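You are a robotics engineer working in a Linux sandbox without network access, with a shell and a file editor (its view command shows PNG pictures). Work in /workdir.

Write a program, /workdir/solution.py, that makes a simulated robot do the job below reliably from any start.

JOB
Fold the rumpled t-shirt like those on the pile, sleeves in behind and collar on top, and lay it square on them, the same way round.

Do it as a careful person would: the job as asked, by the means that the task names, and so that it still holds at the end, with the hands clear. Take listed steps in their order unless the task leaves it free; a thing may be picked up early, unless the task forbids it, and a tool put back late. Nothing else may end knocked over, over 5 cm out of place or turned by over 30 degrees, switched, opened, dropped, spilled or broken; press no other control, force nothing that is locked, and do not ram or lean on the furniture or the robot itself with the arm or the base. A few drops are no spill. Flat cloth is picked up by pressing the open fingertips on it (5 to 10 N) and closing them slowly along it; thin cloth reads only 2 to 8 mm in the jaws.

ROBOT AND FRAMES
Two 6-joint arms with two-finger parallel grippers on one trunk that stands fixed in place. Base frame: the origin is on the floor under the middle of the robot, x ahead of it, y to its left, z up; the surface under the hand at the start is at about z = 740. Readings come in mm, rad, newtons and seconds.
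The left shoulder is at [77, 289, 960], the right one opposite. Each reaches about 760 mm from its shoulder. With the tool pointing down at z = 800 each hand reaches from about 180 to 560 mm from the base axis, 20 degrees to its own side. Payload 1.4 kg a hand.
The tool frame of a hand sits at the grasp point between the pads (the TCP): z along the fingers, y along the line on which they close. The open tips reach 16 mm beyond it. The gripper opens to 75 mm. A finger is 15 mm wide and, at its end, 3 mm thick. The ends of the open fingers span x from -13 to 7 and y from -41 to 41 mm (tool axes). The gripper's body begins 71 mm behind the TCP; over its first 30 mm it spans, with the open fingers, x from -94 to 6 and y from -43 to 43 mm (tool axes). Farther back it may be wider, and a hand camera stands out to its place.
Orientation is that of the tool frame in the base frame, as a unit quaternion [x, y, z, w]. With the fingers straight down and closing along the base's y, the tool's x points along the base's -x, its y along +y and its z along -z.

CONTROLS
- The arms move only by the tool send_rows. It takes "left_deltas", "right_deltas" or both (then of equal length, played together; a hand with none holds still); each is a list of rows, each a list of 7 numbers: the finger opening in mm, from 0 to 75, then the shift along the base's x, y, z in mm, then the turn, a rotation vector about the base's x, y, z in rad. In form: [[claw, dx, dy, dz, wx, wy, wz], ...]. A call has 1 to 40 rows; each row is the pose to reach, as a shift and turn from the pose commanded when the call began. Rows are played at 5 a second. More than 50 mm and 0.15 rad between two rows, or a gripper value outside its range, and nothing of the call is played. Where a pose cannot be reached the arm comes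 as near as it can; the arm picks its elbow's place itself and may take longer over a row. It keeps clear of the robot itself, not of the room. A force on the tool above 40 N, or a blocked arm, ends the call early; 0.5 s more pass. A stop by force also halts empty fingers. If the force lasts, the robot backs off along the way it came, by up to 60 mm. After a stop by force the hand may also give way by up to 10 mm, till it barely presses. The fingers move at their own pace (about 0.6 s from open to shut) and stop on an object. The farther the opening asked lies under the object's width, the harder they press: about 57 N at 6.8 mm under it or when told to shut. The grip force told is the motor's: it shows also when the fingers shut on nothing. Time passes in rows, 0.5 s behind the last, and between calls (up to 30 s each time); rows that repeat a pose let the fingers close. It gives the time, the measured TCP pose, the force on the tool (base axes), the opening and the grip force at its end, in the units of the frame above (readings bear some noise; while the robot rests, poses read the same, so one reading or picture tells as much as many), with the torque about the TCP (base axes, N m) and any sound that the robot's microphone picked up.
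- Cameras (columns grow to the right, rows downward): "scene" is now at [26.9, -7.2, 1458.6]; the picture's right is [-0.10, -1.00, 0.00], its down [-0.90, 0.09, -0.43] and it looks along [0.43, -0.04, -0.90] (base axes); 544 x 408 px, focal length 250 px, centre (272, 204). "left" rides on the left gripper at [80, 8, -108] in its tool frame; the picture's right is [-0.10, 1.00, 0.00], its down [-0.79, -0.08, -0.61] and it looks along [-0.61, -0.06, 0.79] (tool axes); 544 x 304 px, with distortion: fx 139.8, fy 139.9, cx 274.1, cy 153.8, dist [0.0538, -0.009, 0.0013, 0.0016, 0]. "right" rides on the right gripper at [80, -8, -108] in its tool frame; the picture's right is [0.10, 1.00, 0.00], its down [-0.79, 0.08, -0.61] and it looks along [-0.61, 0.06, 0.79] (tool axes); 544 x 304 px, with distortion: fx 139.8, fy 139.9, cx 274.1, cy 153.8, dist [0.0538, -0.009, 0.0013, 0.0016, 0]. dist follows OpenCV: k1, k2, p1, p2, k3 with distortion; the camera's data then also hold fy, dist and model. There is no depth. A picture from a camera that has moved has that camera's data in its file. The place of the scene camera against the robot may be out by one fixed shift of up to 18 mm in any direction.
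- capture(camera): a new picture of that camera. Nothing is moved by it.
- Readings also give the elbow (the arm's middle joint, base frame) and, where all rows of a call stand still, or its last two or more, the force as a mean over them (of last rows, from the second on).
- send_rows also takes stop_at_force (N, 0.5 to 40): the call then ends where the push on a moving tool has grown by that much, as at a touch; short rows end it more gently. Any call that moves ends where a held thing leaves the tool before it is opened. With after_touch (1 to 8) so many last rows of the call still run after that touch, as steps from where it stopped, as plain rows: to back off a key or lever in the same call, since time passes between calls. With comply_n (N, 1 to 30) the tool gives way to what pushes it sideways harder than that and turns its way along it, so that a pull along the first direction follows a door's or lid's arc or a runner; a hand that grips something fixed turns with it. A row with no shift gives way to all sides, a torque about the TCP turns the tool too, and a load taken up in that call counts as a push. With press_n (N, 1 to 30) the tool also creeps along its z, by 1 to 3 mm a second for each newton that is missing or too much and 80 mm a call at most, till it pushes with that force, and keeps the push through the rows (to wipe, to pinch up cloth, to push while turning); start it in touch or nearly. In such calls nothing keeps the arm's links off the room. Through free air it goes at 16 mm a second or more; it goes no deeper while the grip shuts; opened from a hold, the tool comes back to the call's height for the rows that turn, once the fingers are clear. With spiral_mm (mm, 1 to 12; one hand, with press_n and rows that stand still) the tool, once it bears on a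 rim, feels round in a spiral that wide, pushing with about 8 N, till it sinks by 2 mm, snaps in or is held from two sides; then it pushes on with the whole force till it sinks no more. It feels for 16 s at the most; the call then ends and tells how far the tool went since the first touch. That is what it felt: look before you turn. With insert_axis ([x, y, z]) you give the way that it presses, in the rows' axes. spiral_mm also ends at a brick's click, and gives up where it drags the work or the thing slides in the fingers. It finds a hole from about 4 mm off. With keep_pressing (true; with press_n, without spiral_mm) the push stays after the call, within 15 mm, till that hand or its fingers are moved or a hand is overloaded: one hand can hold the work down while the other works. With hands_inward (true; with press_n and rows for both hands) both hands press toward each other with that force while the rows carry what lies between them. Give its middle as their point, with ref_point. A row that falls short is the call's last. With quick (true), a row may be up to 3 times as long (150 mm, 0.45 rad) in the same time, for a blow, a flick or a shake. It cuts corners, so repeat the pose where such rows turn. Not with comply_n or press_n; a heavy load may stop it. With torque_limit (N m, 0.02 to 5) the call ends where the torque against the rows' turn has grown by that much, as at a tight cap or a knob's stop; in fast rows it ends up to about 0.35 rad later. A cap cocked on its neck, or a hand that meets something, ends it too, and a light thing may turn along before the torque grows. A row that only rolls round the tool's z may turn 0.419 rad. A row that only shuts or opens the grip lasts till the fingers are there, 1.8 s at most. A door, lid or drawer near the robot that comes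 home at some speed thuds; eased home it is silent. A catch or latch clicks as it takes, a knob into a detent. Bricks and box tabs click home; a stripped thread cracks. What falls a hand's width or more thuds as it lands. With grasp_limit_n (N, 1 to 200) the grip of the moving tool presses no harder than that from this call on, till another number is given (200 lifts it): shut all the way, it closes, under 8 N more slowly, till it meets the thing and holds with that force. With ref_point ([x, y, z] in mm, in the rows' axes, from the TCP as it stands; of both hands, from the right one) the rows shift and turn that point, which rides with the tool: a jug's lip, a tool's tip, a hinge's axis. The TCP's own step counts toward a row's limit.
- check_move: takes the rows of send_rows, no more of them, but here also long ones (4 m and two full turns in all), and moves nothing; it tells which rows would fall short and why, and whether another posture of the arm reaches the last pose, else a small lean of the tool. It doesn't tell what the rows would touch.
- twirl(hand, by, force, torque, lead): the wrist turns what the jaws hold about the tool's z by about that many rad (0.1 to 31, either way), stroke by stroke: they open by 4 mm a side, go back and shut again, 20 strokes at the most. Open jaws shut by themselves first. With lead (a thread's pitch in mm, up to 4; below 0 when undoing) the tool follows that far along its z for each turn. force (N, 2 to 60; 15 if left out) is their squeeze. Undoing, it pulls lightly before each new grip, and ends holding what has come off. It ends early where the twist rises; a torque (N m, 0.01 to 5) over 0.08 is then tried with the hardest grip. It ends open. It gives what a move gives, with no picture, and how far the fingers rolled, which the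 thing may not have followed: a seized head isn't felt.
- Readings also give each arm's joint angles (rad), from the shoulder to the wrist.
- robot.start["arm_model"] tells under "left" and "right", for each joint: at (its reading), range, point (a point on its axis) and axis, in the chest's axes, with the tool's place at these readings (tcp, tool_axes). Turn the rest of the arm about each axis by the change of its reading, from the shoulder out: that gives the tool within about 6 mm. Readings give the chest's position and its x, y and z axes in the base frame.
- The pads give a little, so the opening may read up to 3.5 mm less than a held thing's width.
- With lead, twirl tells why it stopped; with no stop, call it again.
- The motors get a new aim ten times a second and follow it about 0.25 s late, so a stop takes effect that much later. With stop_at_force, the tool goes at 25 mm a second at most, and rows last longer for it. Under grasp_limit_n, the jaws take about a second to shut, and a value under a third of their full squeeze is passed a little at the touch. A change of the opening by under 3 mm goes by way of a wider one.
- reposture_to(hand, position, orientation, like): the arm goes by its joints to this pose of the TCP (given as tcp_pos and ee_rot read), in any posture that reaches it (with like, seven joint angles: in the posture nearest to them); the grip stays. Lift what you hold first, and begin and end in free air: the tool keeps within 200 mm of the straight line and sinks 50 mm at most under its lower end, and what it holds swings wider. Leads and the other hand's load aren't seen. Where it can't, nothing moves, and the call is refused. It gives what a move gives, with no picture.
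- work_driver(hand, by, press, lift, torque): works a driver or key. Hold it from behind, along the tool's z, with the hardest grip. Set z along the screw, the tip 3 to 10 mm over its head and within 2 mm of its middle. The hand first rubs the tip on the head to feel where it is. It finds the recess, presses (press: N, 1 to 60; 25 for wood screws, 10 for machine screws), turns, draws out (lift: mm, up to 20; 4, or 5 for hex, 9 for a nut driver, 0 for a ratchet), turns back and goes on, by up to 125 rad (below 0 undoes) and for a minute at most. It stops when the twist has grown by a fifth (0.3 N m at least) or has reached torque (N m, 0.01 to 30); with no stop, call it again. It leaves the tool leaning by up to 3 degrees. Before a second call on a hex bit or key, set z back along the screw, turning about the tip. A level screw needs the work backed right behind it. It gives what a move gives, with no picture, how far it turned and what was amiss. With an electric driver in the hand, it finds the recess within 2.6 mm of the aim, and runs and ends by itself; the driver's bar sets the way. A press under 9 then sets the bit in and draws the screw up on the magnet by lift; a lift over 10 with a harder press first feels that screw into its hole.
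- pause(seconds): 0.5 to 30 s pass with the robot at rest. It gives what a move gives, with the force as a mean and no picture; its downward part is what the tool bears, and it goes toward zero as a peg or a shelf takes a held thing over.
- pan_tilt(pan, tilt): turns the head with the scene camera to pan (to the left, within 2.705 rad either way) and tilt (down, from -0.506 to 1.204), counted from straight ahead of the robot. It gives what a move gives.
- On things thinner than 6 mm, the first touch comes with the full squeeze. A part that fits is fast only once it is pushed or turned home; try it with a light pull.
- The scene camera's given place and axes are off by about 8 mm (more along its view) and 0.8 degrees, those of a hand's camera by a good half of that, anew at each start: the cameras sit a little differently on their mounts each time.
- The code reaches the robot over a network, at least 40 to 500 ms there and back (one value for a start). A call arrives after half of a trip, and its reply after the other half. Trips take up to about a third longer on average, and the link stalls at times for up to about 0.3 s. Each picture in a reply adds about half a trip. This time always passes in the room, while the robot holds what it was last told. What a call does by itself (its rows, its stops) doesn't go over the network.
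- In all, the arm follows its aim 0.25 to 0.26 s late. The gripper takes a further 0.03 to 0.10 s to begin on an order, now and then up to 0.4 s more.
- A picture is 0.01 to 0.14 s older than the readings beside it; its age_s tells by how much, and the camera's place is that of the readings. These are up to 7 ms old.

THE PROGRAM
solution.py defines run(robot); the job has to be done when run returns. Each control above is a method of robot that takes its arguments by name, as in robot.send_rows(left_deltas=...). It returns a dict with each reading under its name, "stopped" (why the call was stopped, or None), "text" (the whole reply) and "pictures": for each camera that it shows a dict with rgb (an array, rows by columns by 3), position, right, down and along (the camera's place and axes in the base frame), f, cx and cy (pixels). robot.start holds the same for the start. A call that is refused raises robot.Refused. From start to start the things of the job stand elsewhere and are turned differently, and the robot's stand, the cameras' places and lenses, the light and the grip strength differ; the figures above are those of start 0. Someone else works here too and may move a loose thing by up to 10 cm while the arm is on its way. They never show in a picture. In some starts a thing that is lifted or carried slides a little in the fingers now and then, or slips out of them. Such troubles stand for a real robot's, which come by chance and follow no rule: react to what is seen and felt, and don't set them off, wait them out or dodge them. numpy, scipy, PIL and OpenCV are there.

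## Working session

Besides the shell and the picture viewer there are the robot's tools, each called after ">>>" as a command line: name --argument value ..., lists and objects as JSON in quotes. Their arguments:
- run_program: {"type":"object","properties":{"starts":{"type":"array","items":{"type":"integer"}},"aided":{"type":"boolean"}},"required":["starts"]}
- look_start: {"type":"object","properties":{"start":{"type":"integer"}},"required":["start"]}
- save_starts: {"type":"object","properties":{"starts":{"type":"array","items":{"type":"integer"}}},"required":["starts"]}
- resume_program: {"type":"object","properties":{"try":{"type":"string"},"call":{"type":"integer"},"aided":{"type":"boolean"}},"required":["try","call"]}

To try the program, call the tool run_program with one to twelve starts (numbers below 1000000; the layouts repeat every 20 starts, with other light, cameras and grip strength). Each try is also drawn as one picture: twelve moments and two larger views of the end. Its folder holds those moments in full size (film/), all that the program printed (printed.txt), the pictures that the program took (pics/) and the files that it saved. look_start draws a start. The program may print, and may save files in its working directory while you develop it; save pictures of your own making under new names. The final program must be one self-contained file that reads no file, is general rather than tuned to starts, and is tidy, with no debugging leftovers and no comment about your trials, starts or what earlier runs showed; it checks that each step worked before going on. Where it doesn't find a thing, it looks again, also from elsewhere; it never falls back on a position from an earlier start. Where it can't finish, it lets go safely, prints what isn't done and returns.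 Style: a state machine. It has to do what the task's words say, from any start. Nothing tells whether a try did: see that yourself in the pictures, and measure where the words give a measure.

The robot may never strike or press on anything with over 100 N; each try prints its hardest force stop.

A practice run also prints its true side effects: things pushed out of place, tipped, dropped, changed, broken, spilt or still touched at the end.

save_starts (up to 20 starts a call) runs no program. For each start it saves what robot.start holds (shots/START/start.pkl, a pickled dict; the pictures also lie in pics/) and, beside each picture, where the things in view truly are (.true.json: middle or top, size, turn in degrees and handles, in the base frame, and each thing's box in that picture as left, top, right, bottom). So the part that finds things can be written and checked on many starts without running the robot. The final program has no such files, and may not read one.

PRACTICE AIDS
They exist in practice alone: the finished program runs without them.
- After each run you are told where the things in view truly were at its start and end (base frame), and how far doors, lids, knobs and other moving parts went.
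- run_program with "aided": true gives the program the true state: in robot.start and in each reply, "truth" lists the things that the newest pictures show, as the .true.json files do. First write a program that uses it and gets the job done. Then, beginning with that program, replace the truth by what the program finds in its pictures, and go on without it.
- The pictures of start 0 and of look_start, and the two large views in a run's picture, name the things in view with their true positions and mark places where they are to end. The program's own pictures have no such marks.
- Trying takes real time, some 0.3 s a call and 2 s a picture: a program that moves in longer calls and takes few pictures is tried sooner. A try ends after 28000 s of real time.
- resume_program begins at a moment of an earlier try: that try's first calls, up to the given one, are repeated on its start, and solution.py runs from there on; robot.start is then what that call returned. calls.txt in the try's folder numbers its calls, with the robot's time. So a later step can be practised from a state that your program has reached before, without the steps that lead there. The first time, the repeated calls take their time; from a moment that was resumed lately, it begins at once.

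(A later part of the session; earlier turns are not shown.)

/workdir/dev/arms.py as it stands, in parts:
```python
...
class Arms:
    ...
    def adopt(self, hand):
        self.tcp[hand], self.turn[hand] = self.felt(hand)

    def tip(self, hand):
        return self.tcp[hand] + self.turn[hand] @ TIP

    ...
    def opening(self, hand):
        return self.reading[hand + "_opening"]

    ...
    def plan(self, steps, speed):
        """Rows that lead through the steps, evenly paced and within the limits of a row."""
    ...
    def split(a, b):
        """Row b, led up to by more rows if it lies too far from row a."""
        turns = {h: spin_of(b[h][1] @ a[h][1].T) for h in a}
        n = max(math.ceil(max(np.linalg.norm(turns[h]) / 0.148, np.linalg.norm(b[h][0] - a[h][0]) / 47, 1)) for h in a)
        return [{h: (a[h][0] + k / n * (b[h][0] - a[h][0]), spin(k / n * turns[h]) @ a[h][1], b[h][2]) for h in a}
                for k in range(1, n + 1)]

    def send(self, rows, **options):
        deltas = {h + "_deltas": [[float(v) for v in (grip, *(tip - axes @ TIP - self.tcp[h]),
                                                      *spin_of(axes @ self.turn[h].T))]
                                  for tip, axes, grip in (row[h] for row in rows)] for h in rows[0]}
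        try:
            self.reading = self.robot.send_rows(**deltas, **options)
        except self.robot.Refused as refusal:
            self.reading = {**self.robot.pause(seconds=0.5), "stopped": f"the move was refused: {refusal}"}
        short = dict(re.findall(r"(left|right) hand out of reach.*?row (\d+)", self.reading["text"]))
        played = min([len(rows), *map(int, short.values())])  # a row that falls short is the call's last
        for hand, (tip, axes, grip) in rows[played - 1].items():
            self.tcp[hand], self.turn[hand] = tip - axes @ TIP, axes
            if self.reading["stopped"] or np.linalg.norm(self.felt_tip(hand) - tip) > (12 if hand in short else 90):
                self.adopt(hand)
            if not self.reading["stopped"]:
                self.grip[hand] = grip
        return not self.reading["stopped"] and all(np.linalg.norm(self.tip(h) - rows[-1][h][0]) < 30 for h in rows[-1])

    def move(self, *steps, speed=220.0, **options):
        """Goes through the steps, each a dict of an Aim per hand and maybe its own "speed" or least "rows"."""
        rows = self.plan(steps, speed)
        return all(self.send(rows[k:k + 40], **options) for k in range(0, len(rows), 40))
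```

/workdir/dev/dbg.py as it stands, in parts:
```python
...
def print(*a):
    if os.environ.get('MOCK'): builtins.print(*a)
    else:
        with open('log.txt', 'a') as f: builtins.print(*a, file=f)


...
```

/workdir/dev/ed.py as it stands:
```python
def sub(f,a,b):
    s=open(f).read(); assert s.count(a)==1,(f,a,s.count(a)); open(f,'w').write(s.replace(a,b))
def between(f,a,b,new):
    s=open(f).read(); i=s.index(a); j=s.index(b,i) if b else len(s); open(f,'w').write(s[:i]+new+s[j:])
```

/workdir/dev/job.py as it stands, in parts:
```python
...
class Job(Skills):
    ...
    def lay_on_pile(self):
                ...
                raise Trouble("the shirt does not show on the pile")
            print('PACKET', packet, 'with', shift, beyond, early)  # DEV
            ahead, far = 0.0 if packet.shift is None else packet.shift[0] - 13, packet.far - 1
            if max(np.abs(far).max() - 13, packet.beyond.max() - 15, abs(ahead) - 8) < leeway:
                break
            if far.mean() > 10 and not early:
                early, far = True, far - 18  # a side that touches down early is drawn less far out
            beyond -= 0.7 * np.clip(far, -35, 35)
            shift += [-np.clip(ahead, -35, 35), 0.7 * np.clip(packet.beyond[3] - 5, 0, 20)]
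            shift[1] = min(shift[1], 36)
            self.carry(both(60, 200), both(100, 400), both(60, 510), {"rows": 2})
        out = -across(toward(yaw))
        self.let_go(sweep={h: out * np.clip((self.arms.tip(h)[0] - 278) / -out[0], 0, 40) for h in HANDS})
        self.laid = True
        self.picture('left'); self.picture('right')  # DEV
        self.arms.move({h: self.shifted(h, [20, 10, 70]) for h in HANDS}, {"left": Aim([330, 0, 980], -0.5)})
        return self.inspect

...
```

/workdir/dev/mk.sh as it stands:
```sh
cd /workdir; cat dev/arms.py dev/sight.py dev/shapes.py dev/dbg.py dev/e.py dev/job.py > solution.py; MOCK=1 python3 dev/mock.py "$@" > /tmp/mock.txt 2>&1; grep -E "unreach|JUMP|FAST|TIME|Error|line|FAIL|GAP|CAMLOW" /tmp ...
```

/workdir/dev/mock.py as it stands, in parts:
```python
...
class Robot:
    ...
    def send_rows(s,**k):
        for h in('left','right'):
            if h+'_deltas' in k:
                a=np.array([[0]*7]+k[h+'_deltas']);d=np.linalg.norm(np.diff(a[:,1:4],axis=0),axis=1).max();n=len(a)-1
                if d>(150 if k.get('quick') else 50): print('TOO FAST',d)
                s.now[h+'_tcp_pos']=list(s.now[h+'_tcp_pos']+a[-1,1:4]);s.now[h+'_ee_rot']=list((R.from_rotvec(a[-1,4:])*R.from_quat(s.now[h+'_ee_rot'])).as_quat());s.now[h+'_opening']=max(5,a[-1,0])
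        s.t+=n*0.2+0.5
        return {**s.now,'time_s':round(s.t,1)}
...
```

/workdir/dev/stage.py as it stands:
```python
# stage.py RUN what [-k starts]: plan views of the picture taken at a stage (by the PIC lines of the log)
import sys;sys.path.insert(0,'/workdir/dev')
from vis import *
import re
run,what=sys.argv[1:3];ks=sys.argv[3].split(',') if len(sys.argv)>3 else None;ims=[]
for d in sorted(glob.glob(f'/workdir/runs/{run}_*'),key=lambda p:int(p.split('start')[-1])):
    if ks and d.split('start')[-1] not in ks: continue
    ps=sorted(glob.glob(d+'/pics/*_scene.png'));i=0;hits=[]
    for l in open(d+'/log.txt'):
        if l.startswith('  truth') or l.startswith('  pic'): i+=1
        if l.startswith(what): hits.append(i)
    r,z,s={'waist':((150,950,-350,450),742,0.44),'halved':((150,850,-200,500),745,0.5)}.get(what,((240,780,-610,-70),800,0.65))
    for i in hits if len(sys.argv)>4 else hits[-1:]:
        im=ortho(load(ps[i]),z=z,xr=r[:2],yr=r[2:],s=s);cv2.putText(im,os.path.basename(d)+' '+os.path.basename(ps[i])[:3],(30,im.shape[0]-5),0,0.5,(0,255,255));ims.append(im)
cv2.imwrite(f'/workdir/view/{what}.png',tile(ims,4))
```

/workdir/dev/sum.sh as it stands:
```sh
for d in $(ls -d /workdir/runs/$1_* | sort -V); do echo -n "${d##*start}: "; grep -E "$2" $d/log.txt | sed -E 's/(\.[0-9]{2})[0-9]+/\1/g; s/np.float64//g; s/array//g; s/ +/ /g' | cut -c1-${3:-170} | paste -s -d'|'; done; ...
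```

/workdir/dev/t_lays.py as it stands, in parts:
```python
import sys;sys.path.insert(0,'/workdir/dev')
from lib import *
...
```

```bash
cd /workdir && cat > /tmp/ed2.py <<'E'
import sys;sys.path.insert(0,'/workdir/dev')
from ed import *
f='/workdir/dev/arms.py'
sub(f,'''        try:
            self.reading = self.robot.send_rows(**deltas, **options)
        except self.robot.Refused as refusal:
            self.reading = {**self.robot.pause(seconds=0.5), "stopped": f"the move was refused: {refusal}"}
''','''        self.reading = self.robot.send_rows(**deltas, **options)
''')
between(f,'    def move(self, *steps',None,'''    def rest_of(self, rows):
        """The rows from the one on that the hands are nearest to."""
        now = {h: (self.tip(h), self.turn[h], self.opening(h)) for h in rows[0]}
        gaps = [sum(np.linalg.norm(row[h][0] - now[h][0]) + abs(row[h][2] - now[h][2]) for h in now) for row in rows[:40]]
        nearest = int(np.argmin(gaps))
        return self.split(now, rows[nearest]) + rows[nearest + 1:]

    def move(self, *steps, speed=220.0, **options):
        """Goes through the steps, each a dict of an Aim per hand and maybe its own "speed" or least "rows".

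        Tells whether the hands got there. A plain move that the controller breaks off is taken up again.
        """
        rows, refusals = self.plan(steps, speed), 0
        while rows:
            try:
                if not self.send(rows[:40], **options):
                    return False
                rows = rows[40:]
            except self.robot.Refused as refusal:
                print('  NOTE refused', refusal, options)  # DEV
                self.reading = {**self.robot.pause(seconds=0.5), "stopped": str(refusal)}
                for hand in rows[0]:
                    self.adopt(hand)
                refusals += 1
                if options or refusals > 2:
                    return False
                rows = self.rest_of(rows)
        return True
''')
f='/workdir/dev/job.py'
sub(f,'''            shift += [-np.clip(ahead, -35, 35), 0.7 * np.clip(packet.beyond[3] - 5, 0, 20)]
            shift[1] = min(shift[1], 36)
''','''            shift = np.clip(shift + [-np.clip(ahead, -35, 35), 0.7 * np.clip(packet.beyond[3] - 5, 0, 20)], [-215, 0], [-125, 34])
''')
E
python3 /tmp/ed2.py; sh dev/mk.sh 16; cp dev/job.py dev/job032.py
```

```text
  CAMLOW left 762 [668.7  85.8 755. ]
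  CAMLOW left 772 [668.7  85.8 775. ]
  GAP 16 [3 1 9] [667.9 358.7 827. ] [255. 266. 827.]
  CAMLOW left 775 [ 333.7 -330.7  805. ]
  CAMLOW left 776 [ 343.7 -325.7  805. ]
  CAMLOW left 776 [ 349.8 -322.8  805. ]
  CAMLOW left 776 [ 350.  -323.2  805. ]
  CAMLOW left 776 [ 350.2 -323.5  805. ]
  CAMLOW left 776 [ 315.2 -342.8  870. ]
TIME 156.89999999999998
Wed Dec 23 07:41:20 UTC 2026
```

>>> run_program --starts '[88,89,90,91,92,93,94,95,96,97,98,99]' --aided true

```text
start 88: the program ran to its end; ended at 175 s after 73 calls; force stops 0; side effects: none; picture: runs/032_start88/film.png
truly, at the start (base frame, mm): blue t-shirt middle [445.0, 0.0, 753.0], its own corners (two of the hem, then the upper outer ends) [[680.0, 104.0, 742.0], [597.0, -326.0, 742.0], [276.0, -74.0, 741.0], [328.0, -74.0, 751.0]], the middle of its top edge [343.0, 172.0, 747.0], 45% lying open
truly, at the end (base frame, mm): blue t-shirt middle [451.0, -539.0, 792.0], its own corners (two of the hem, then the upper outer ends) [[571.0, -480.0, 781.0], [564.0, -576.0, 790.0], [531.0, -548.0, 793.0], [508.0, -560.0, 780.0]], the middle of its top edge [634.0, -511.0, 781.0], 30% lying open; folded blue t-shirt middle [468.0, -528.0, 769.0], turned -80.0 degrees; folded blue t-shirt middle [470.0, -522.0, 749.0], turned -84.0 degrees

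start 89: the program ran to its end; ended at 188 s after 73 calls; force stops 0; side effects: none; picture: runs/032_start89/film.png
truly, at the start (base frame, mm): blue t-shirt middle [395.0, 51.0, 753.0], its own corners (two of the hem, then the upper outer ends) [[626.0, 163.0, 742.0], [557.0, -270.0, 742.0], [228.0, -28.0, 741.0], [281.0, -27.0, 751.0]], the middle of its top edge [287.0, 220.0, 747.0], 46% lying open
truly, at the end (base frame, mm): blue t-shirt middle [454.0, -478.0, 796.0], its own corners (two of the hem, then the upper outer ends) [[589.0, -469.0, 781.0], [540.0, -533.0, 781.0], [526.0, -534.0, 780.0], [548.0, -495.0, 780.0]], the middle of its top edge [607.0, -473.0, 781.0], 28% lying open; folded blue t-shirt middle [464.0, -482.0, 769.0], turned -87.0 degrees; folded blue t-shirt middle [469.0, -484.0, 749.0], turned -91.0 degrees

start 90: the program ran to its end; ended at 194 s after 81 calls; force stops 0; side effects: none; picture: runs/032_start90/film.png
truly, at the start (base frame, mm): blue t-shirt middle [377.0, 112.0, 753.0], its own corners (two of the hem, then the upper outer ends) [[596.0, 245.0, 742.0], [569.0, -192.0, 742.0], [218.0, 16.0, 741.0], [270.0, 23.0, 751.0]], the middle of its top edge [253.0, 269.0, 747.0], 45% lying open; folded blue t-shirt middle [419.0, -412.0, 769.0], turned -96.0 degrees; folded blue t-shirt middle [423.0, -425.0, 749.0], turned -99.0 degrees
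truly, at the end (base frame, mm): blue t-shirt middle [372.0, -408.0, 793.0], its own corners (two of the hem, then the upper outer ends) [[429.0, -403.0, 790.0], [487.0, -396.0, 794.0], [459.0, -332.0, 797.0], [403.0, -455.0, 780.0]], the middle of its top edge [572.0, -408.0, 784.0], 28% lying open; folded blue t-shirt middle [424.0, -425.0, 769.0], turned -94.0 degrees; folded blue t-shirt middle [427.0, -435.0, 749.0], turned -98.0 degrees

start 91: the program ran to its end; ended at 165 s after 69 calls; force stops 0; side effects: none; picture: runs/032_start91/film.png
truly, at the start (base frame, mm): blue t-shirt middle [431.0, 34.0, 753.0], its own corners (two of the hem, then the upper outer ends) [[674.0, 115.0, 742.0], [550.0, -306.0, 742.0], [255.0, -23.0, 741.0], [307.0, -28.0, 751.0]], the middle of its top edge [346.0, 215.0, 747.0], 46% lying open
truly, at the end (base frame, mm): blue t-shirt middle [450.0, -540.0, 791.0], its own corners (two of the hem, then the upper outer ends) [[562.0, -468.0, 781.0], [580.0, -580.0, 790.0], [538.0, -469.0, 793.0], [483.0, -577.0, 780.0]], the middle of its top edge [633.0, -512.0, 781.0], 29% lying open; folded blue t-shirt middle [470.0, -540.0, 769.0], turned -79.0 degrees; folded blue t-shirt middle [473.0, -534.0, 749.0], turned -83.0 degrees

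start 92: the program ran to its end; ended at 201 s after 82 calls; force stops 0; side effects: shirt pile was pushed out of place; picture: runs/032_start92/film.png
truly, at the start (base frame, mm): blue t-shirt middle [459.0, 47.0, 753.0], its own corners (two of the hem, then the upper outer ends) [[696.0, 146.0, 742.0], [605.0, -282.0, 742.0], [288.0, -23.0, 741.0], [341.0, -25.0, 751.0]], the middle of its top edge [360.0, 221.0, 747.0], 46% lying open
truly, at the end (base frame, mm): blue t-shirt middle [527.0, -495.0, 792.0], its own corners (two of the hem, then the upper outer ends) [[666.0, -453.0, 781.0], [637.0, -559.0, 798.0], [600.0, -494.0, 785.0], [565.0, -550.0, 780.0]], the middle of its top edge [699.0, -504.0, 784.0], 27% lying open; folded blue t-shirt middle [545.0, -494.0, 769.0], turned -92.0 degrees; folded blue t-shirt middle [536.0, -445.0, 749.0], turned -109.0 degrees

start 93: the program ran to its end; ended at 166 s after 65 calls; force stops 0; side effects: none; picture: runs/032_start93/film.png
truly, at the start (base frame, mm): blue t-shirt middle [364.0, 24.0, 753.0], its own corners (two of the hem, then the upper outer ends) [[599.0, 127.0, 742.0], [514.0, -303.0, 742.0], [194.0, -49.0, 741.0], [246.0, -50.0, 751.0]], the middle of its top edge [262.0, 197.0, 747.0], 46% lying open; folded blue t-shirt middle [445.0, -521.0, 769.0], turned -84.0 degrees; folded blue t-shirt middle [450.0, -523.0, 749.0], turned -86.0 degrees
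truly, at the end (base frame, mm): blue t-shirt middle [428.0, -513.0, 792.0], its own corners (two of the hem, then the upper outer ends) [[539.0, -422.0, 781.0], [520.0, -525.0, 799.0], [509.0, -464.0, 780.0], [451.0, -501.0, 780.0]], the middle of its top edge [610.0, -477.0, 781.0], 30% lying open; folded blue t-shirt middle [445.0, -509.0, 769.0], turned -75.0 degrees; folded blue t-shirt middle [448.0, -510.0, 749.0], turned -79.0 degrees

start 94: the program ran to its end; ended at 190 s after 75 calls; force stops 0; side effects: none; picture: runs/032_start94/film.png
truly, at the start (base frame, mm): blue t-shirt middle [411.0, 14.0, 753.0], its own corners (two of the hem, then the upper outer ends) [[651.0, 105.0, 742.0], [544.0, -320.0, 742.0], [237.0, -50.0, 741.0], [290.0, -54.0, 751.0]], the middle of its top edge [318.0, 191.0, 747.0], 46% lying open
truly, at the end (base frame, mm): blue t-shirt middle [447.0, -550.0, 791.0], its own corners (two of the hem, then the upper outer ends) [[567.0, -485.0, 781.0], [574.0, -567.0, 784.0], [543.0, -500.0, 785.0], [450.0, -590.0, 783.0]], the middle of its top edge [630.0, -506.0, 781.0], 29% lying open; folded blue t-shirt middle [474.0, -544.0, 769.0], turned -79.0 degrees; folded blue t-shirt middle [475.0, -537.0, 749.0], turned -83.0 degrees

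start 95: the program ran to its end; ended at 173 s after 75 calls; force stops 0; side effects: none; picture: runs/032_start95/film.png
truly, at the start (base frame, mm): blue t-shirt middle [364.0, -59.0, 753.0], its own corners (two of the hem, then the upper outer ends) [[601.0, 40.0, 742.0], [510.0, -388.0, 742.0], [193.0, -129.0, 741.0], [246.0, -131.0, 751.0]], the middle of its top edge [265.0, 115.0, 747.0], 46% lying open; folded blue t-shirt middle [404.0, -613.0, 769.0], turned -95.0 degrees
truly, at the end (base frame, mm): blue t-shirt middle [393.0, -594.0, 792.0], its own corners (two of the hem, then the upper outer ends) [[501.0, -552.0, 782.0], [478.0, -627.0, 792.0], [478.0, -571.0, 795.0], [440.0, -595.0, 784.0]], the middle of its top edge [580.0, -562.0, 781.0], 30% lying open; folded blue t-shirt middle [427.0, -596.0, 769.0], turned -84.0 degrees; folded blue t-shirt middle [430.0, -596.0, 749.0], turned -89.0 degrees

start 96: the program ran to its end; ended at 141 s after 65 calls; force stops 0; side effects: none; picture: runs/032_start96/film.png
truly, at the start (base frame, mm): blue t-shirt middle [448.0, 31.0, 753.0], its own corners (two of the hem, then the upper outer ends) [[671.0, 158.0, 742.0], [631.0, -278.0, 742.0], [286.0, -59.0, 741.0], [339.0, -54.0, 751.0]], the middle of its top edge [329.0, 192.0, 747.0], 46% lying open; folded blue t-shirt middle [455.0, -525.0, 769.0], turned -94.0 degrees; folded blue t-shirt middle [460.0, -538.0, 749.0], turned -96.0 degrees
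truly, at the end (base frame, mm): blue t-shirt middle [441.0, -510.0, 794.0], its own corners (two of the hem, then the upper outer ends) [[569.0, -485.0, 781.0], [546.0, -531.0, 789.0], [529.0, -452.0, 793.0], [510.0, -520.0, 780.0]], the middle of its top edge [630.0, -529.0, 781.0], 28% lying open; folded blue t-shirt middle [462.0, -517.0, 769.0], turned -87.0 degrees; folded blue t-shirt middle [466.0, -519.0, 749.0], turned -90.0 degrees

start 97: the program ran to its end; ended at 174 s after 69 calls; force stops 0; side effects: none; picture: runs/032_start97/film.png
truly, at the start (base frame, mm): blue t-shirt middle [453.0, 25.0, 753.0], its own corners (two of the hem, then the upper outer ends) [[698.0, 103.0, 742.0], [569.0, -316.0, 742.0], [277.0, -30.0, 741.0], [329.0, -37.0, 751.0]], the middle of its top edge [370.0, 207.0, 747.0], 46% lying open; folded blue t-shirt middle [422.0, -514.0, 769.0], turned -89.0 degrees; folded blue t-shirt middle [428.0, -522.0, 749.0], turned -92.0 degrees
truly, at the end (base frame, mm): blue t-shirt middle [408.0, -515.0, 792.0], its own corners (two of the hem, then the upper outer ends) [[524.0, -467.0, 781.0], [520.0, -554.0, 787.0], [495.0, -455.0, 794.0], [479.0, -550.0, 780.0]], the middle of its top edge [589.0, -507.0, 781.0], 29% lying open; folded blue t-shirt middle [432.0, -511.0, 769.0], turned -84.0 degrees; folded blue t-shirt middle [435.0, -509.0, 749.0], turned -88.0 degrees

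start 98: the program ran to its end; ended at 181 s after 69 calls; force stops 0; side effects: none; picture: runs/032_start98/film.png
truly, at the start (base frame, mm): blue t-shirt middle [441.0, 12.0, 753.0], its own corners (two of the hem, then the upper outer ends) [[676.0, 114.0, 742.0], [590.0, -316.0, 742.0], [271.0, -61.0, 741.0], [323.0, -62.0, 751.0]], the middle of its top edge [340.0, 184.0, 747.0], 46% lying open
truly, at the end (base frame, mm): blue t-shirt middle [478.0, -537.0, 791.0], its own corners (two of the hem, then the upper outer ends) [[597.0, -477.0, 781.0], [609.0, -536.0, 780.0], [539.0, -470.0, 796.0], [534.0, -546.0, 781.0]], the middle of its top edge [655.0, -484.0, 781.0], 29% lying open; folded blue t-shirt middle [505.0, -533.0, 769.0], turned -75.0 degrees; folded blue t-shirt middle [504.0, -530.0, 749.0], turned -80.0 degrees

start 99: the program ran to its end; ended at 155 s after 69 calls; force stops 0; side effects: none; picture: runs/032_start99/film.png
truly, at the start (base frame, mm): blue t-shirt middle [400.0, 9.0, 753.0], its own corners (two of the hem, then the upper outer ends) [[633.0, 116.0, 742.0], [556.0, -315.0, 742.0], [231.0, -67.0, 741.0], [284.0, -66.0, 751.0]], the middle of its top edge [295.0, 180.0, 747.0], 46% lying open
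truly, at the end (base frame, mm): blue t-shirt middle [388.0, -522.0, 793.0], its own corners (two of the hem, then the upper outer ends) [[487.0, -505.0, 785.0], [480.0, -504.0, 795.0], [451.0, -437.0, 787.0], [429.0, -576.0, 780.0]], the middle of its top edge [586.0, -518.0, 781.0], 28% lying open; folded blue t-shirt middle [425.0, -535.0, 769.0], turned -84.0 degrees; folded blue t-shirt middle [425.0, -529.0, 749.0], turned -86.0 degrees
```

```bash
cd /workdir; python3 dev/lay.py 032 1; sh dev/sum.sh 032 "^waist|FAIL|NOTE|REFIND|Not done" 150; python3 dev/stage.py 032 FINAL; python3 dev/stage.py 032 halved; python3 dev/stage.py 032 waist
```

```text
88 13wide466 NOTE ["left hand out of reach, approached as  NOTE None pf 148 L 366,12 pf 148 L 366,12 
   held L -170,-130 R 89,-129 5.9 neck 163,-24 far -8,-13 bey -8,-4,-8,10 cr 5 sh 10,-17
   held L -166,-122 R 94,-123 5.9 neck 165,-13 far 1,-4 bey -2,3,-9,4 cr 4 sh 14,-9
   FINAL neck 167,-11 hem 111,31 88,-65 slv 60,-30 36,-38 top 817 corn -172,140 -187,-129 140,-156 161,124 far -2,-4 bey -14,-1,-7,8 cr 5 sh 12,-9 
89 8wide446 pf 162 L 388,-2 pf 162 L 388,-2 
   held L -158,-134 R 89,-117 6.0 neck 184,-17 far -17,3 bey 30,4,-4,18 cr 8 sh 44,-2
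   held L -190,-130 R 57,-109 5.8 neck 146,-2 far -6,12 bey 5,21,-2,7 cr 4 sh 10,4
   held L -186,-128 R 62,-108 5.8 neck 143,1 far -8,12 bey 11,12,-5,5 cr 6 sh 8,1NOTE ["left hand out of reach, approached as  NOTE None 
   FINAL neck 143,1 hem 125,7 73,-55 slv 60,-55 84,-17 top 838 corn -156,119 -203,-102 112,-143 169,134 far -6,13 bey 5,14,0,11 cr 6 sh 8,7 
90 10wide446 pf 151 L 362,20 pf 151 L 362,20 
   held L -181,-119 R 79,-114 3.8 neck 132,15 far 0,-4 bey -28,9,31,7 cr 4 sh -2,-4
   held L -164,-118 R 94,-113 4.1 neck 148,22 far -1,8 bey -12,12,26,8 cr 4 sh 13,-1
   held L -167,-114 R 94,-112 3.8 neck 148,23 far 2,9 bey -12,12,37,8 cr 4 sh 12,2
   held L -166,-111 R 91,-110 3.8 neck 149,25 far 4,10 bey -11,15,33,8 cr 4 sh 16,7
   held L -168,-112 R 87,-108 3.5 neck 147,26 far -3,2 bey -15,10,27,7 cr 4 sh 16,10
   FINAL neck 147,26 hem 5,23 62,33 slv 29,96 -20,-30 top 829 corn -175,-139 -210,107 133,-111 148,123 far -2,2 bey -15,11,29,9 cr 5 sh 14,12 
91 4wide446 pf 145 L 363,10 pf 145 L 363,8 
   held L -170,-125 R 84,-117 6.2 neck 153,-5 far 8,-4 bey -30,13,-7,2 cr 7 sh 2,-10
   held L -158,-124 R 96,-116 6.2 neck 164,-1 far 7,2 bey -19,8,-7,2 cr 5 sh 10,-9
   FINAL neck 164,-1 hem 104,56 101,-57 slv 80,59 5,-37 top 817 corn -173,-131 -187,130 143,142 148,-148 far 7,2 bey -20,8,-6,1 cr 5 sh 9,-8 
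92 9wide466 pf 136 L 349,2 pf 136 L 349,2 right held thing left the tool; the commanded right held thing left the tool; the commanded 
   held L -167,-126 R 89,-116 7.8 neck 148,-3 far 7,8 bey -28,9,-9,1 cr 6 sh 5,2
   held L -159,-126 R 97,-117 7.8 neck 156,0 far -2,2 bey -19,4,-9,2 cr 6 sh 12,3
   FINAL neck 156,0 hem 121,51 98,-57 slv 57,6 25,-52 top 815 corn -173,-120 -179,134 133,-145 139,147 far -1,2 bey -23,4,-7,1 cr 7 sh 12,4 
93 5wide466 pf 151 L 376,16 pf 150 L 375,14 
   held L -173,-121 R 85,-117 5.5 neck 165,-14 far 6,6 bey -10,12,-8,4 cr 8 sh 18,-21
   FINAL neck 166,-12 hem 114,60 68,-33 slv 74,28 9,8 top 829 corn -160,142 -176,-139 139,-156 147,126 far 6,6 bey -11,12,-5,7 cr 9 sh 18,-18 
94 18wide446 NOTE refused the controller broke the call of pf 150 L 372,10 pf 150 L 372,10 
   held L -183,-123 R 82,-129 4.8 neck 149,0 far 4,-11 bey -20,5,-5,1 cr 5 sh 1,-15
   held L -170,-123 R 94,-128 4.8 neck 157,2 far -3,-12 bey -14,-2,-10,0 cr 6 sh 14,-15
   held L -171,-123 R 95,-130 4.4 neck 157,4 far 2,-7 bey -16,2,-10,1 cr 7 sh 8,-13
   FINAL neck 160,8 hem 102,41 93,-40 slv 77,31 -32,-39 top 823 corn -183,136 -190,-118 137,122 140,-151 far 2,-7 bey -17,3,-8,1 cr 6 sh 7,-10 
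95 15wide466 pf 164 L 384,10 pf 164 L 384,10 pf 164 L 384,10 
   held L -196,-117 R 51,-123 6.2 neck 148,11 far -6,-3 bey -39,-2,-3,-3 cr 6 sh 4,3
   held L -186,-118 R 61,-122 6.0 neck 153,15 far -2,7 bey -31,9,-7,-4 cr 6 sh 9,4
   FINAL neck 155,16 hem 80,36 50,-37 slv 53,18 14,0 top 818 corn -190,-137 -191,140 126,-135 139,139 far -2,7 bey -32,8,-8,-2 cr 7 sh 9,5 
96 5wide466 pf 150 L 361,34 pf 150 L 362,34 
   held L -175,-127 R 78,-119 4.8 neck 165,-22 far -4,-1 bey -12,8,-10,0 cr 11 sh 14,-16
   FINAL neck 165,-21 hem 109,26 83,-18 slv 71,62 49,-5 top 821 corn -175,116 -201,-112 135,-142 147,129 far -4,-2 bey -14,8,-7,1 cr 12 sh 13,-11 
97 1wide466 pf 153 L 366,-2 pf 153 L 366,-2 
   held L -171,-117 R 83,-124 5.1 neck 150,-19 far -12,-6 bey -19,-2,-4,4 cr 3 sh 10,-2
   held L -168,-118 R 87,-123 5.1 neck 155,-16 far -10,-1 bey -17,0,-6,4 cr 4 sh 14,-4NOTE ["left hand out of reach, approached as  NOTE None 
   FINAL neck 155,-15 hem 97,33 82,-54 slv 69,47 42,-45 top 819 corn -182,123 -185,-121 141,-148 148,139 far -9,-1 bey -22,0,-6,3 cr 4 sh 15,-2 
98 4wide446 pf 137 L 352,30 pf 137 L 352,30 
   held L -171,-129 R 79,-125 8.0 neck 144,4 far -11,-14 bey -36,-11,-6,2 cr 5 sh 0,-2
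   held L -157,-128 R 94,-123 5.5 neck 158,7 far -2,1 bey -21,2,-6,2 cr 5 sh 9,0
   FINAL neck 158,9 hem 103,31 100,-28 slv 49,53 26,-20 top 825 corn -186,-131 -190,126 132,-145 151,128 far -2,1 bey -26,4,-5,3 cr 5 sh 8,0 
99 8wide446 pf 145 L 363,16 pf 145 L 363,16 
   held L -182,-120 R 73,-118 4.3 neck 141,1 far -2,-10 bey -45,0,7,0 cr 4 sh -4,7
   held L -167,-125 R 93,-121 4.3 neck 160,-1 far 5,-2 bey -26,6,-9,0 cr 5 sh 16,4
   FINAL neck 162,0 hem 65,24 59,25 slv 36,96 1,-40 top 824 corn -184,-126 -197,131 147,137 153,-123 far 3,-11 bey -21,4,-9,7 cr 5 sh 18,-1 
88:  NOTE ["left hand out of reach, approached as far as the arm can: row 1 (row 1: the arm can't take that pose from this posture; short by 0.0 mm and 0.| NOTE None|waist [256.2 -2. ] 0.02 2.8 {'left': 207.0, 'right': 240.0} 279 [438.3 -30.4]|REFIND (([0.2, 0.2]), (-0.0))
89: waist [253.3 -7. ] -0.02 2.4 {'left': 224.0, 'right': 239.0} 275 [433.4 -21.2]|REFIND (([-0.1, -0. ]), (-0.0))| NOTE ["left hand out of reach, approached as far as the arm can: row 3 (row 3: the arm would meet the robot's body; short by 8.0 mm and 0.0 rad)"]| NOTE None
90: waist [266.9 15. ] 0.0 1.3 {'left': 224.0, 'right': 237.0} 269 [424.9 6.5]|REFIND (([-0.1, -0.1]), (-0.0))|Not done: the shirt lies on the pile, but not neatly.
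91: waist [269.7 -13. ] -0.01 2.0 {'left': 230.0, 'right': 239.0} 268 [422.3 -13.3]|REFIND (([-0.2, -0. ]), (-0.0))
92: waist [238.9 9. ] 0.03 1.7 {'left': 212.0, 'right': 226.0} 259 [410.6 -14.8]| NOTE ['stopped in row 16 (right hand): the held thing left the tool; the commanded pose is now the measured one']| NOTE stopped in row 16 (right hand): the held thing left the tool; the commanded pose is now the measured one|REFIND (([-0.1, -0.2]), (-0.0))
93: waist [271.9 -6. ] 0.04 0.4 {'left': 228.0, 'right': 245.0} 256 [406. -13.7]|REFIND (([0.1, 0. ]), (-0.0))
94:  NOTE refused the controller broke the call off; the robot may have moved {'press_n': 7, 'insert_axis': [0, 0, -1]}|waist [254.5 -10. ] 0.01 1.2 {'left': 219.0, 'right': 226.0} 258 [408.2 -14.4]|REFIND (([-0. , 0.1]), (-0.0))
95: waist [237.9 3. ] 0.04 1.1 {'left': 219.0, 'right': 234.0} 257 [407.2 -6.6]|REFIND (([-1. , -0.6]), (-0.03))
96: waist [255.1 -9. ] 0.04 1.0 {'left': 220.0, 'right': 231.0} 265 [418. -15.]|REFIND (([0.1, 0.1]), (0.0))
97: waist [245.5 -5. ] 0.02 1.4 {'left': 214.0, 'right': 245.0} 255 [404.1 -18.5]|REFIND (([-0.1, 0.1]), (-0.0))| NOTE ["left hand out of reach, approached as far as the arm can: row 1 (row 1: the arm can't take that pose from this posture; short by 0.0 mm and 0.| NOTE None
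98: waist [245.6 4. ] 0.03 2.6 {'left': 201.0, 'right': 239.0} 262 [413.7 -20.3]|REFIND (([0.1, 0. ]), (0.0))
99: waist [254.5 13. ] 0.0 2.1 {'left': 228.0, 'right': 234.0} 266 [420.5 -3.4]|REFIND (([1.3, 0.5]), (0.03))
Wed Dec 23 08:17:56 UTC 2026
```

View /workdir/view/FINAL.png

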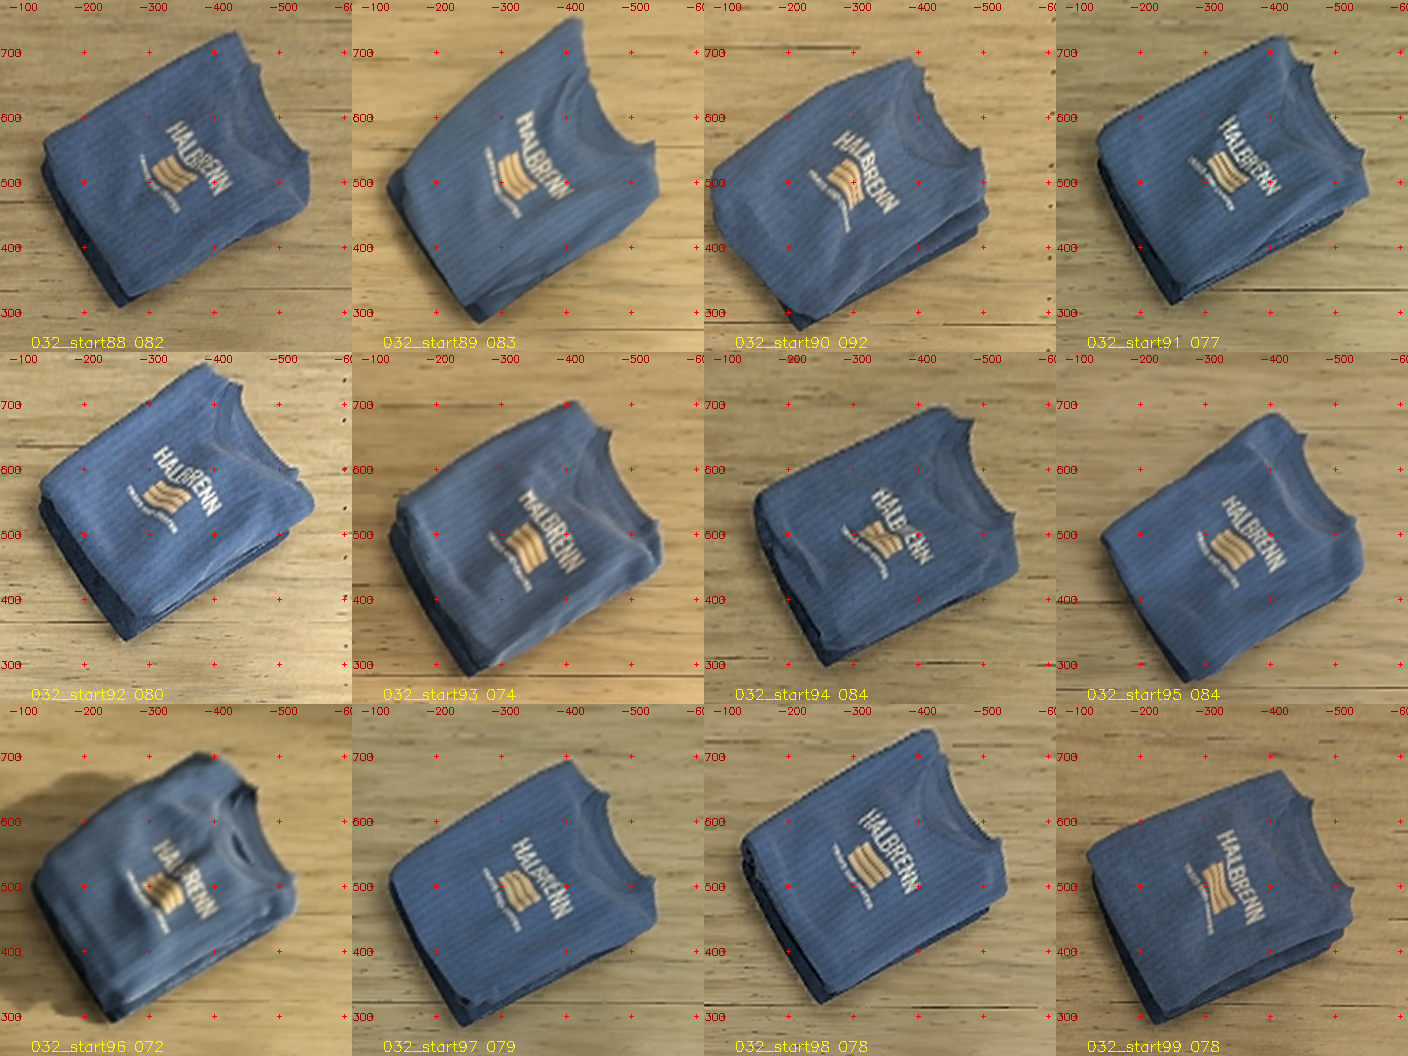

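View /workdir/view/halved.png

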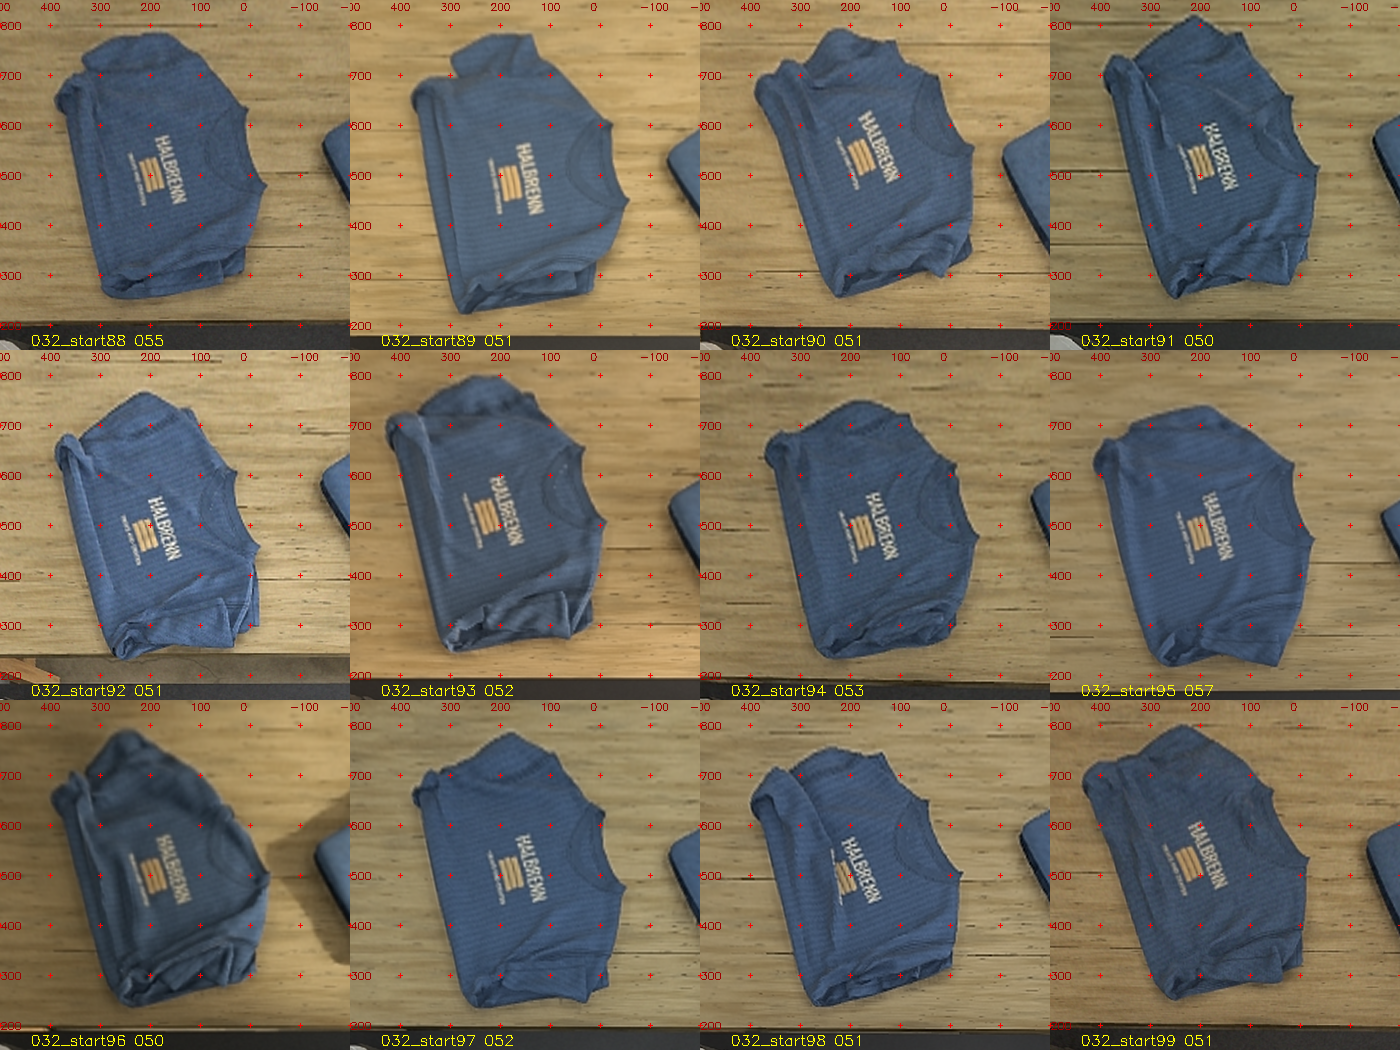

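```bash
cd /workdir && grep -E "STROKE|push|STACK|LOOK|PILE" runs/032_start92/log.txt | uniq | cut -c1-170; echo; for k in 88 89 90 91 93 94 95 96 97 98 99; do echo == $k; grep -E "STROKE|push|PILE" runs/032_start$k/log.txt | uniq | sed -E 's/ open.*//; s/ +/ /g' | paste -s -d'|' | sed 's/|STROKE/\n STROKE/g' | cut -c1-260; done
```

```text
  PILE [([525, -498, 769], -5.0), ([530, -513, 749], -8.0)]
LOOK [ 521.7 -498.2] -0.11 t 4.3
  PILE [([525, -498, 769], -5.0), ([530, -513, 749], -8.0)]
LOOK [ 521.5 -498.2] -0.11 t 43.1
  PILE [([525, -498, 769], -5.0), ([530, -513, 749], -8.0)]
LOOK [ 521.6 -498.2] -0.11 t 86.7
STROKE -1 -45 0.42 166 -> [ 542.5 -338.5] -0.99
push0 r [ 455 -671  754] err [ 0  0 -5] F [-6  6  1] open 3.0 0.1
push1 r [ 405 -369  754] err [-3 -5 -8] F [ 3 -2 -1] open 3.0 0.0
LOOK [ 568.1 -350.9] -0.97 t 102.4
  PILE [([574, -352, 769], -55.0), ([563, -355, 749], -57.0)]
STROKE 1 -143 0.25 156 -> [ 526.  -496.4] -0.1
push0 r [ 636 -127  759] err [-2  0  0] F [-8 -2  1] open 3.3 0.1
push1 r [ 395 -339  759] err [ 7 10 -1] F [2 7 8] open 3.3 0.0
  PILE [([559, -466, 769], 5.0), ([547, -429, 749], -19.0)]
STACK [ 554.7 -475. ] 0.07 335 320 home [ 521.6 -498.2] -0.11
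STROKE -1 -96 0.1 69 -> [ 557.  -405.5] -0.33
push0 r [ 470 -660  754] err [-2  0  0] F [-3  2  1] open 4.2 0.1
push1 r [ 421 -495  754] err [-7 -5 -4] F [ 1 -5  0] open 4.2 0.1
  PILE [([550, -402, 749], -29.0)]
STACK [ 561.8 -408.6] -0.41 341 274 home [ 521.6 -498.2] -0.11
STROKE 1 -35 -0.15 98 -> [ 522.5 -498.5] -0.11
push0 r [ 601 -224  759] err [-2  0  1] F [-1  1  2] open 3.6 0.0
push1 r [ 501 -353  759] err [6 9 0] F [4 5 5] open 3.6 0.0
  PILE [([545, -494, 769], -2.0), ([536, -445, 749], -19.0)]
STACK [ 538.7 -504.4] -0.08 336 323 home [ 521.6 -498.2] -0.11

== 88
 PILE [([467, -541, 769], -2.0), ([472, -553, 749], -5.0)]
 STROKE -1 -35 0.37 205 -> [ 511.4 -338.4] -0.99|push0 r [ 416 -718 754] err [ 0 -2 -4] F [-5 6 0]|push1 r [ 364 -387 754] err [-2 -8 -8] F [ 1 -2 -1]| PILE [([522, -362, 769], -58.0), ([511, -365, 749], -60.0)]| PILE [([521, -362, 769], -58.0), ([511, -365, 7
 STROKE 1 -135 0.26 193 -> [ 481.6 -532.9] -0.06|push0 r [ 603 -150 759] err [-10 -12 -7] F [-6 0 0]|push1 r [ 339 -391 759] err [-12 -2 -12] F [ 1 1 -1]| PILE [([468, -528, 769], 10.0), ([470, -522, 749], 6.0)]
== 89
 PILE [([462, -475, 769], -6.0), ([466, -488, 749], -9.0)]
 STROKE -1 -50 0.37 165 -> [ 494.1 -338.4] -0.99|push0 r [ 387 -658 754] err [ 1 -2 -3] F [-2 2 1]|push1 r [ 352 -359 754] err [-3 -5 -8] F [ 2 -1 -1]| PILE [([518, -336, 769], -53.0), ([508, -339, 749], -56.0)]
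 STROKE 1 -120 0.17 160 -> [ 462.9 -495.6] -0.13|push0 r [ 593 -138 759] err [ 0 -6 -6] F [-1 0 2]|push1 r [ 358 -333 759] err [ 0 0 -9] F [3 2 0]| PILE [([464, -482, 769], 3.0), ([469, -484, 749], -1.0)]
== 90
 PILE [([419, -412, 769], -6.0), ([423, -425, 749], -9.0)]
 STROKE -1 -108 0.08 135 -> [ 490.2 -338.2] -1.0|push0 r [ 290 -580 754] err [-1 -3 -2] F [0 0 1]|push1 r [ 312 -280 754] err [ 0 -9 -4] F [-2 0 1]| PILE [([491, -284, 769], -58.0), ([478, -288, 749], -61.0)]| PILE [([491, -285, 769], -58.0), ([478, -288, 749]
 STROKE 1 -119 0.08 158 -> [ 429.2 -453.2] -0.14|push0 r [590 -86 759] err [-8 -7 -7] F [-6 0 6]|push1 r [ 322 -260 759] err [ -2 2 -13] F [2 4 3]| PILE [([424, -425, 769], -4.0), ([427, -435, 749], -8.0)]
== 91
 PILE [([467, -554, 769], 1.0), ([473, -562, 749], -2.0)]
 STROKE -1 -27 0.37 237 -> [ 510.3 -338.4] -0.99|push0 r [ 434 -732 754] err [ 0 0 -6] F [-3 4 1]|push1 r [ 367 -374 754] err [-4 -6 -9] F [ 0 -2 -1]| PILE [([523, -345, 769], -60.0)]| PILE [([523, -345, 769], -60.0), ([512, -348, 749], -62.0)]| PILE [([523, -
 STROKE 1 -131 0.28 225 -> [ 480.8 -563.5] -0.01|push0 r [ 615 -138 759] err [-4 -6 -9] F [-7 -2 0]|push1 r [ 335 -409 759] err [ -5 3 -11] F [2 1 1]| PILE [([470, -540, 769], 11.0), ([473, -534, 749], 7.0)]
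== 93
 PILE [([445, -521, 769], 6.0), ([450, -523, 749], 4.0)]
 STROKE -1 -73 0.25 191 -> [ 490.8 -338.3] -1.0|push0 r [ 381 -709 754] err [ 0 -1 -3] F [-1 1 1]|push1 r [ 324 -356 754] err [-3 -4 -7] F [ 1 -1 -2]| PILE [([498, -357, 769], -57.0), ([487, -360, 749], -60.0)]
 STROKE 1 -137 0.16 183 -> [ 453.7 -516.1] 0.09|push0 r [ 575 -144 759] err [ 0 -2 -9] F [-8 -2 0]|push1 r [ 289 -396 759] err [ 1 7 -11] F [1 2 1]| PILE [([445, -509, 769], 15.0), ([448, -510, 749], 11.0)]
== 94
 PILE [([469, -559, 769], 2.0), ([475, -565, 749], 0.0)]
 STROKE -1 -35 0.3 242 -> [ 490.7 -338.4] -1.0|push0 r [ 422 -738 754] err [ 0 -1 -4] F [-3 3 1]|push1 r [ 372 -369 754] err [-3 -6 -7] F [ 1 -1 -2]| PILE [([537, -358, 769], -60.0)]| PILE [([537, -358, 769], -60.0), ([526, -361, 749], -62.0)]| PILE [([537, -3
 STROKE 1 -123 0.2 219 -> [ 445.4 -565.8] -0.0|push0 r [ 631 -161 759] err [-5 -8 -8] F [0 0 2]|push1 r [ 335 -415 759] err [ -7 1 -11] F [1 1 0]| PILE [([474, -544, 769], 11.0), ([475, -537, 749], 7.0)]
== 95
 PILE [([404, -613, 769], -5.0), ([408, -628, 749], -7.0)]
 STROKE -1 -39 0.16 275 -> [ 490.2 -338.4] -1.0|push0 r [ 341 -782 754] err [ 1 -1 -5] F [-4 7 2]|push1 r [ 368 -395 754] err [-3 -5 -7] F [-3 1 2]| PILE [([527, -381, 769], -66.0), ([514, -386, 749], -69.0)]
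 STROKE 1 -159 -0.42 15 -> [ 491.2 -358.5] -1.01|push0 r [ 624 -155 759] err [ 0 -2 -5] F [-9 -1 2]|push1 r [ 535 -164 759] err [10 0 -5] F [-6 -2 1]| PILE [([509, -394, 769], -56.0), ([499, -395, 749], -60.0)]
 STROKE 1 -84 0.11 244 -> [ 388.4 -584.3] -0.1|push0 r [ 608 -215 759] err [-5 -7 -8] F [-7 -1 1]|push1 r [ 328 -455 759] err [ -3 2 -11] F [1 2 0]| PILE [([427, -596, 769], 6.0), ([430, -596, 749], 1.0)]
== 96
 PILE [([455, -525, 769], -4.0), ([460, -538, 749], -6.0)]
 STROKE -1 -41 0.35 193 -> [ 491.1 -338.4] -1.0|push0 r [ 399 -699 754] err [ 1 -4 -4] F [0 0 2]|push1 r [ 357 -376 754] err [-2 -8 -8] F [ 2 -2 -2]| PILE [([515, -341, 769], -56.0), ([505, -344, 749], -59.0)]
 STROKE 1 -122 0.23 199 -> [ 455.7 -521.6] -0.08|push0 r [ 606 -137 759] err [-9 -8 -8] F [0 0 1]|push1 r [ 345 -373 759] err [ -8 1 -13] F [2 2 1]| PILE [([462, -517, 769], 3.0), ([466, -519, 749], 0.0)]
== 97
 PILE [([422, -514, 769], 1.0), ([428, -522, 749], -2.0)]
 STROKE -1 -66 0.15 209 -> [ 490.4 -338.3] -1.0|push0 r [ 348 -693 754] err [ 2 -4 -4] F [-5 5 0]|push1 r [ 340 -340 754] err [-2 -8 -4] F [-3 0 1]| PILE [([509, -336, 769], -59.0), ([497, -339, 749], -62.0)]
 STROKE 1 -108 0.09 207 -> [ 420.4 -526.8] -0.02|push0 r [ 611 -151 759] err [-6 -8 -8] F [-7 -1 1]|push1 r [ 313 -371 759] err [ -5 1 -13] F [1 3 0]| PILE [([432, -511, 769], 6.0), ([435, -509, 749], 2.0)]
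== 98
 PILE [([501, -540, 769], 7.0), ([506, -540, 749], 5.0)]
 STROKE -1 -55 0.3 217 -> [ 522.5 -338.3] -1.0|push0 r [ 460 -723 754] err [ 0 -1 -4] F [-4 6 1]|push1 r [ 384 -359 754] err [-1 -6 -9] F [ 0 -2 -1]| PILE [([557, -348, 769], -58.0), ([543, -351, 749], -60.0)]| PILE [([556, -349, 769], -58.0), ([543, -351, 749
 STROKE 1 -133 0.2 208 -> [ 494.1 -541.3] 0.1|push0 r [ 639 -138 759] err [-7 -9 -9] F [-7 -2 1]|push1 r [ 351 -412 759] err [ -7 0 -12] F [0 2 2]| PILE [([505, -533, 769], 15.0), ([504, -530, 749], 10.0)]
== 99
 PILE [([409, -546, 769], 5.0), ([414, -549, 749], 2.0)]
 STROKE -1 -85 0.04 215 -> [ 490. -338.2] -1.0|push0 r [ 328 -722 754] err [ 1 -1 -4] F [-3 4 1]|push1 r [ 332 -349 754] err [ 0 -6 -7] F [-3 0 1]| PILE [([510, -355, 769], -63.0), ([496, -359, 749], -65.0)]| PILE [([505, -361, 769], -65.0), ([493, -362, 749],
 STROKE 1 -103 0.04 224 -> [ 404.4 -524.8] 0.05|push0 r [ 625 -177 759] err [-10 -4 -9] F [-3 0 5]|push1 r [ 294 -401 759] err [ -7 3 -13] F [ 2 2 -2]| PILE [([425, -535, 769], 6.0), ([425, -529, 749], 4.0)]
```

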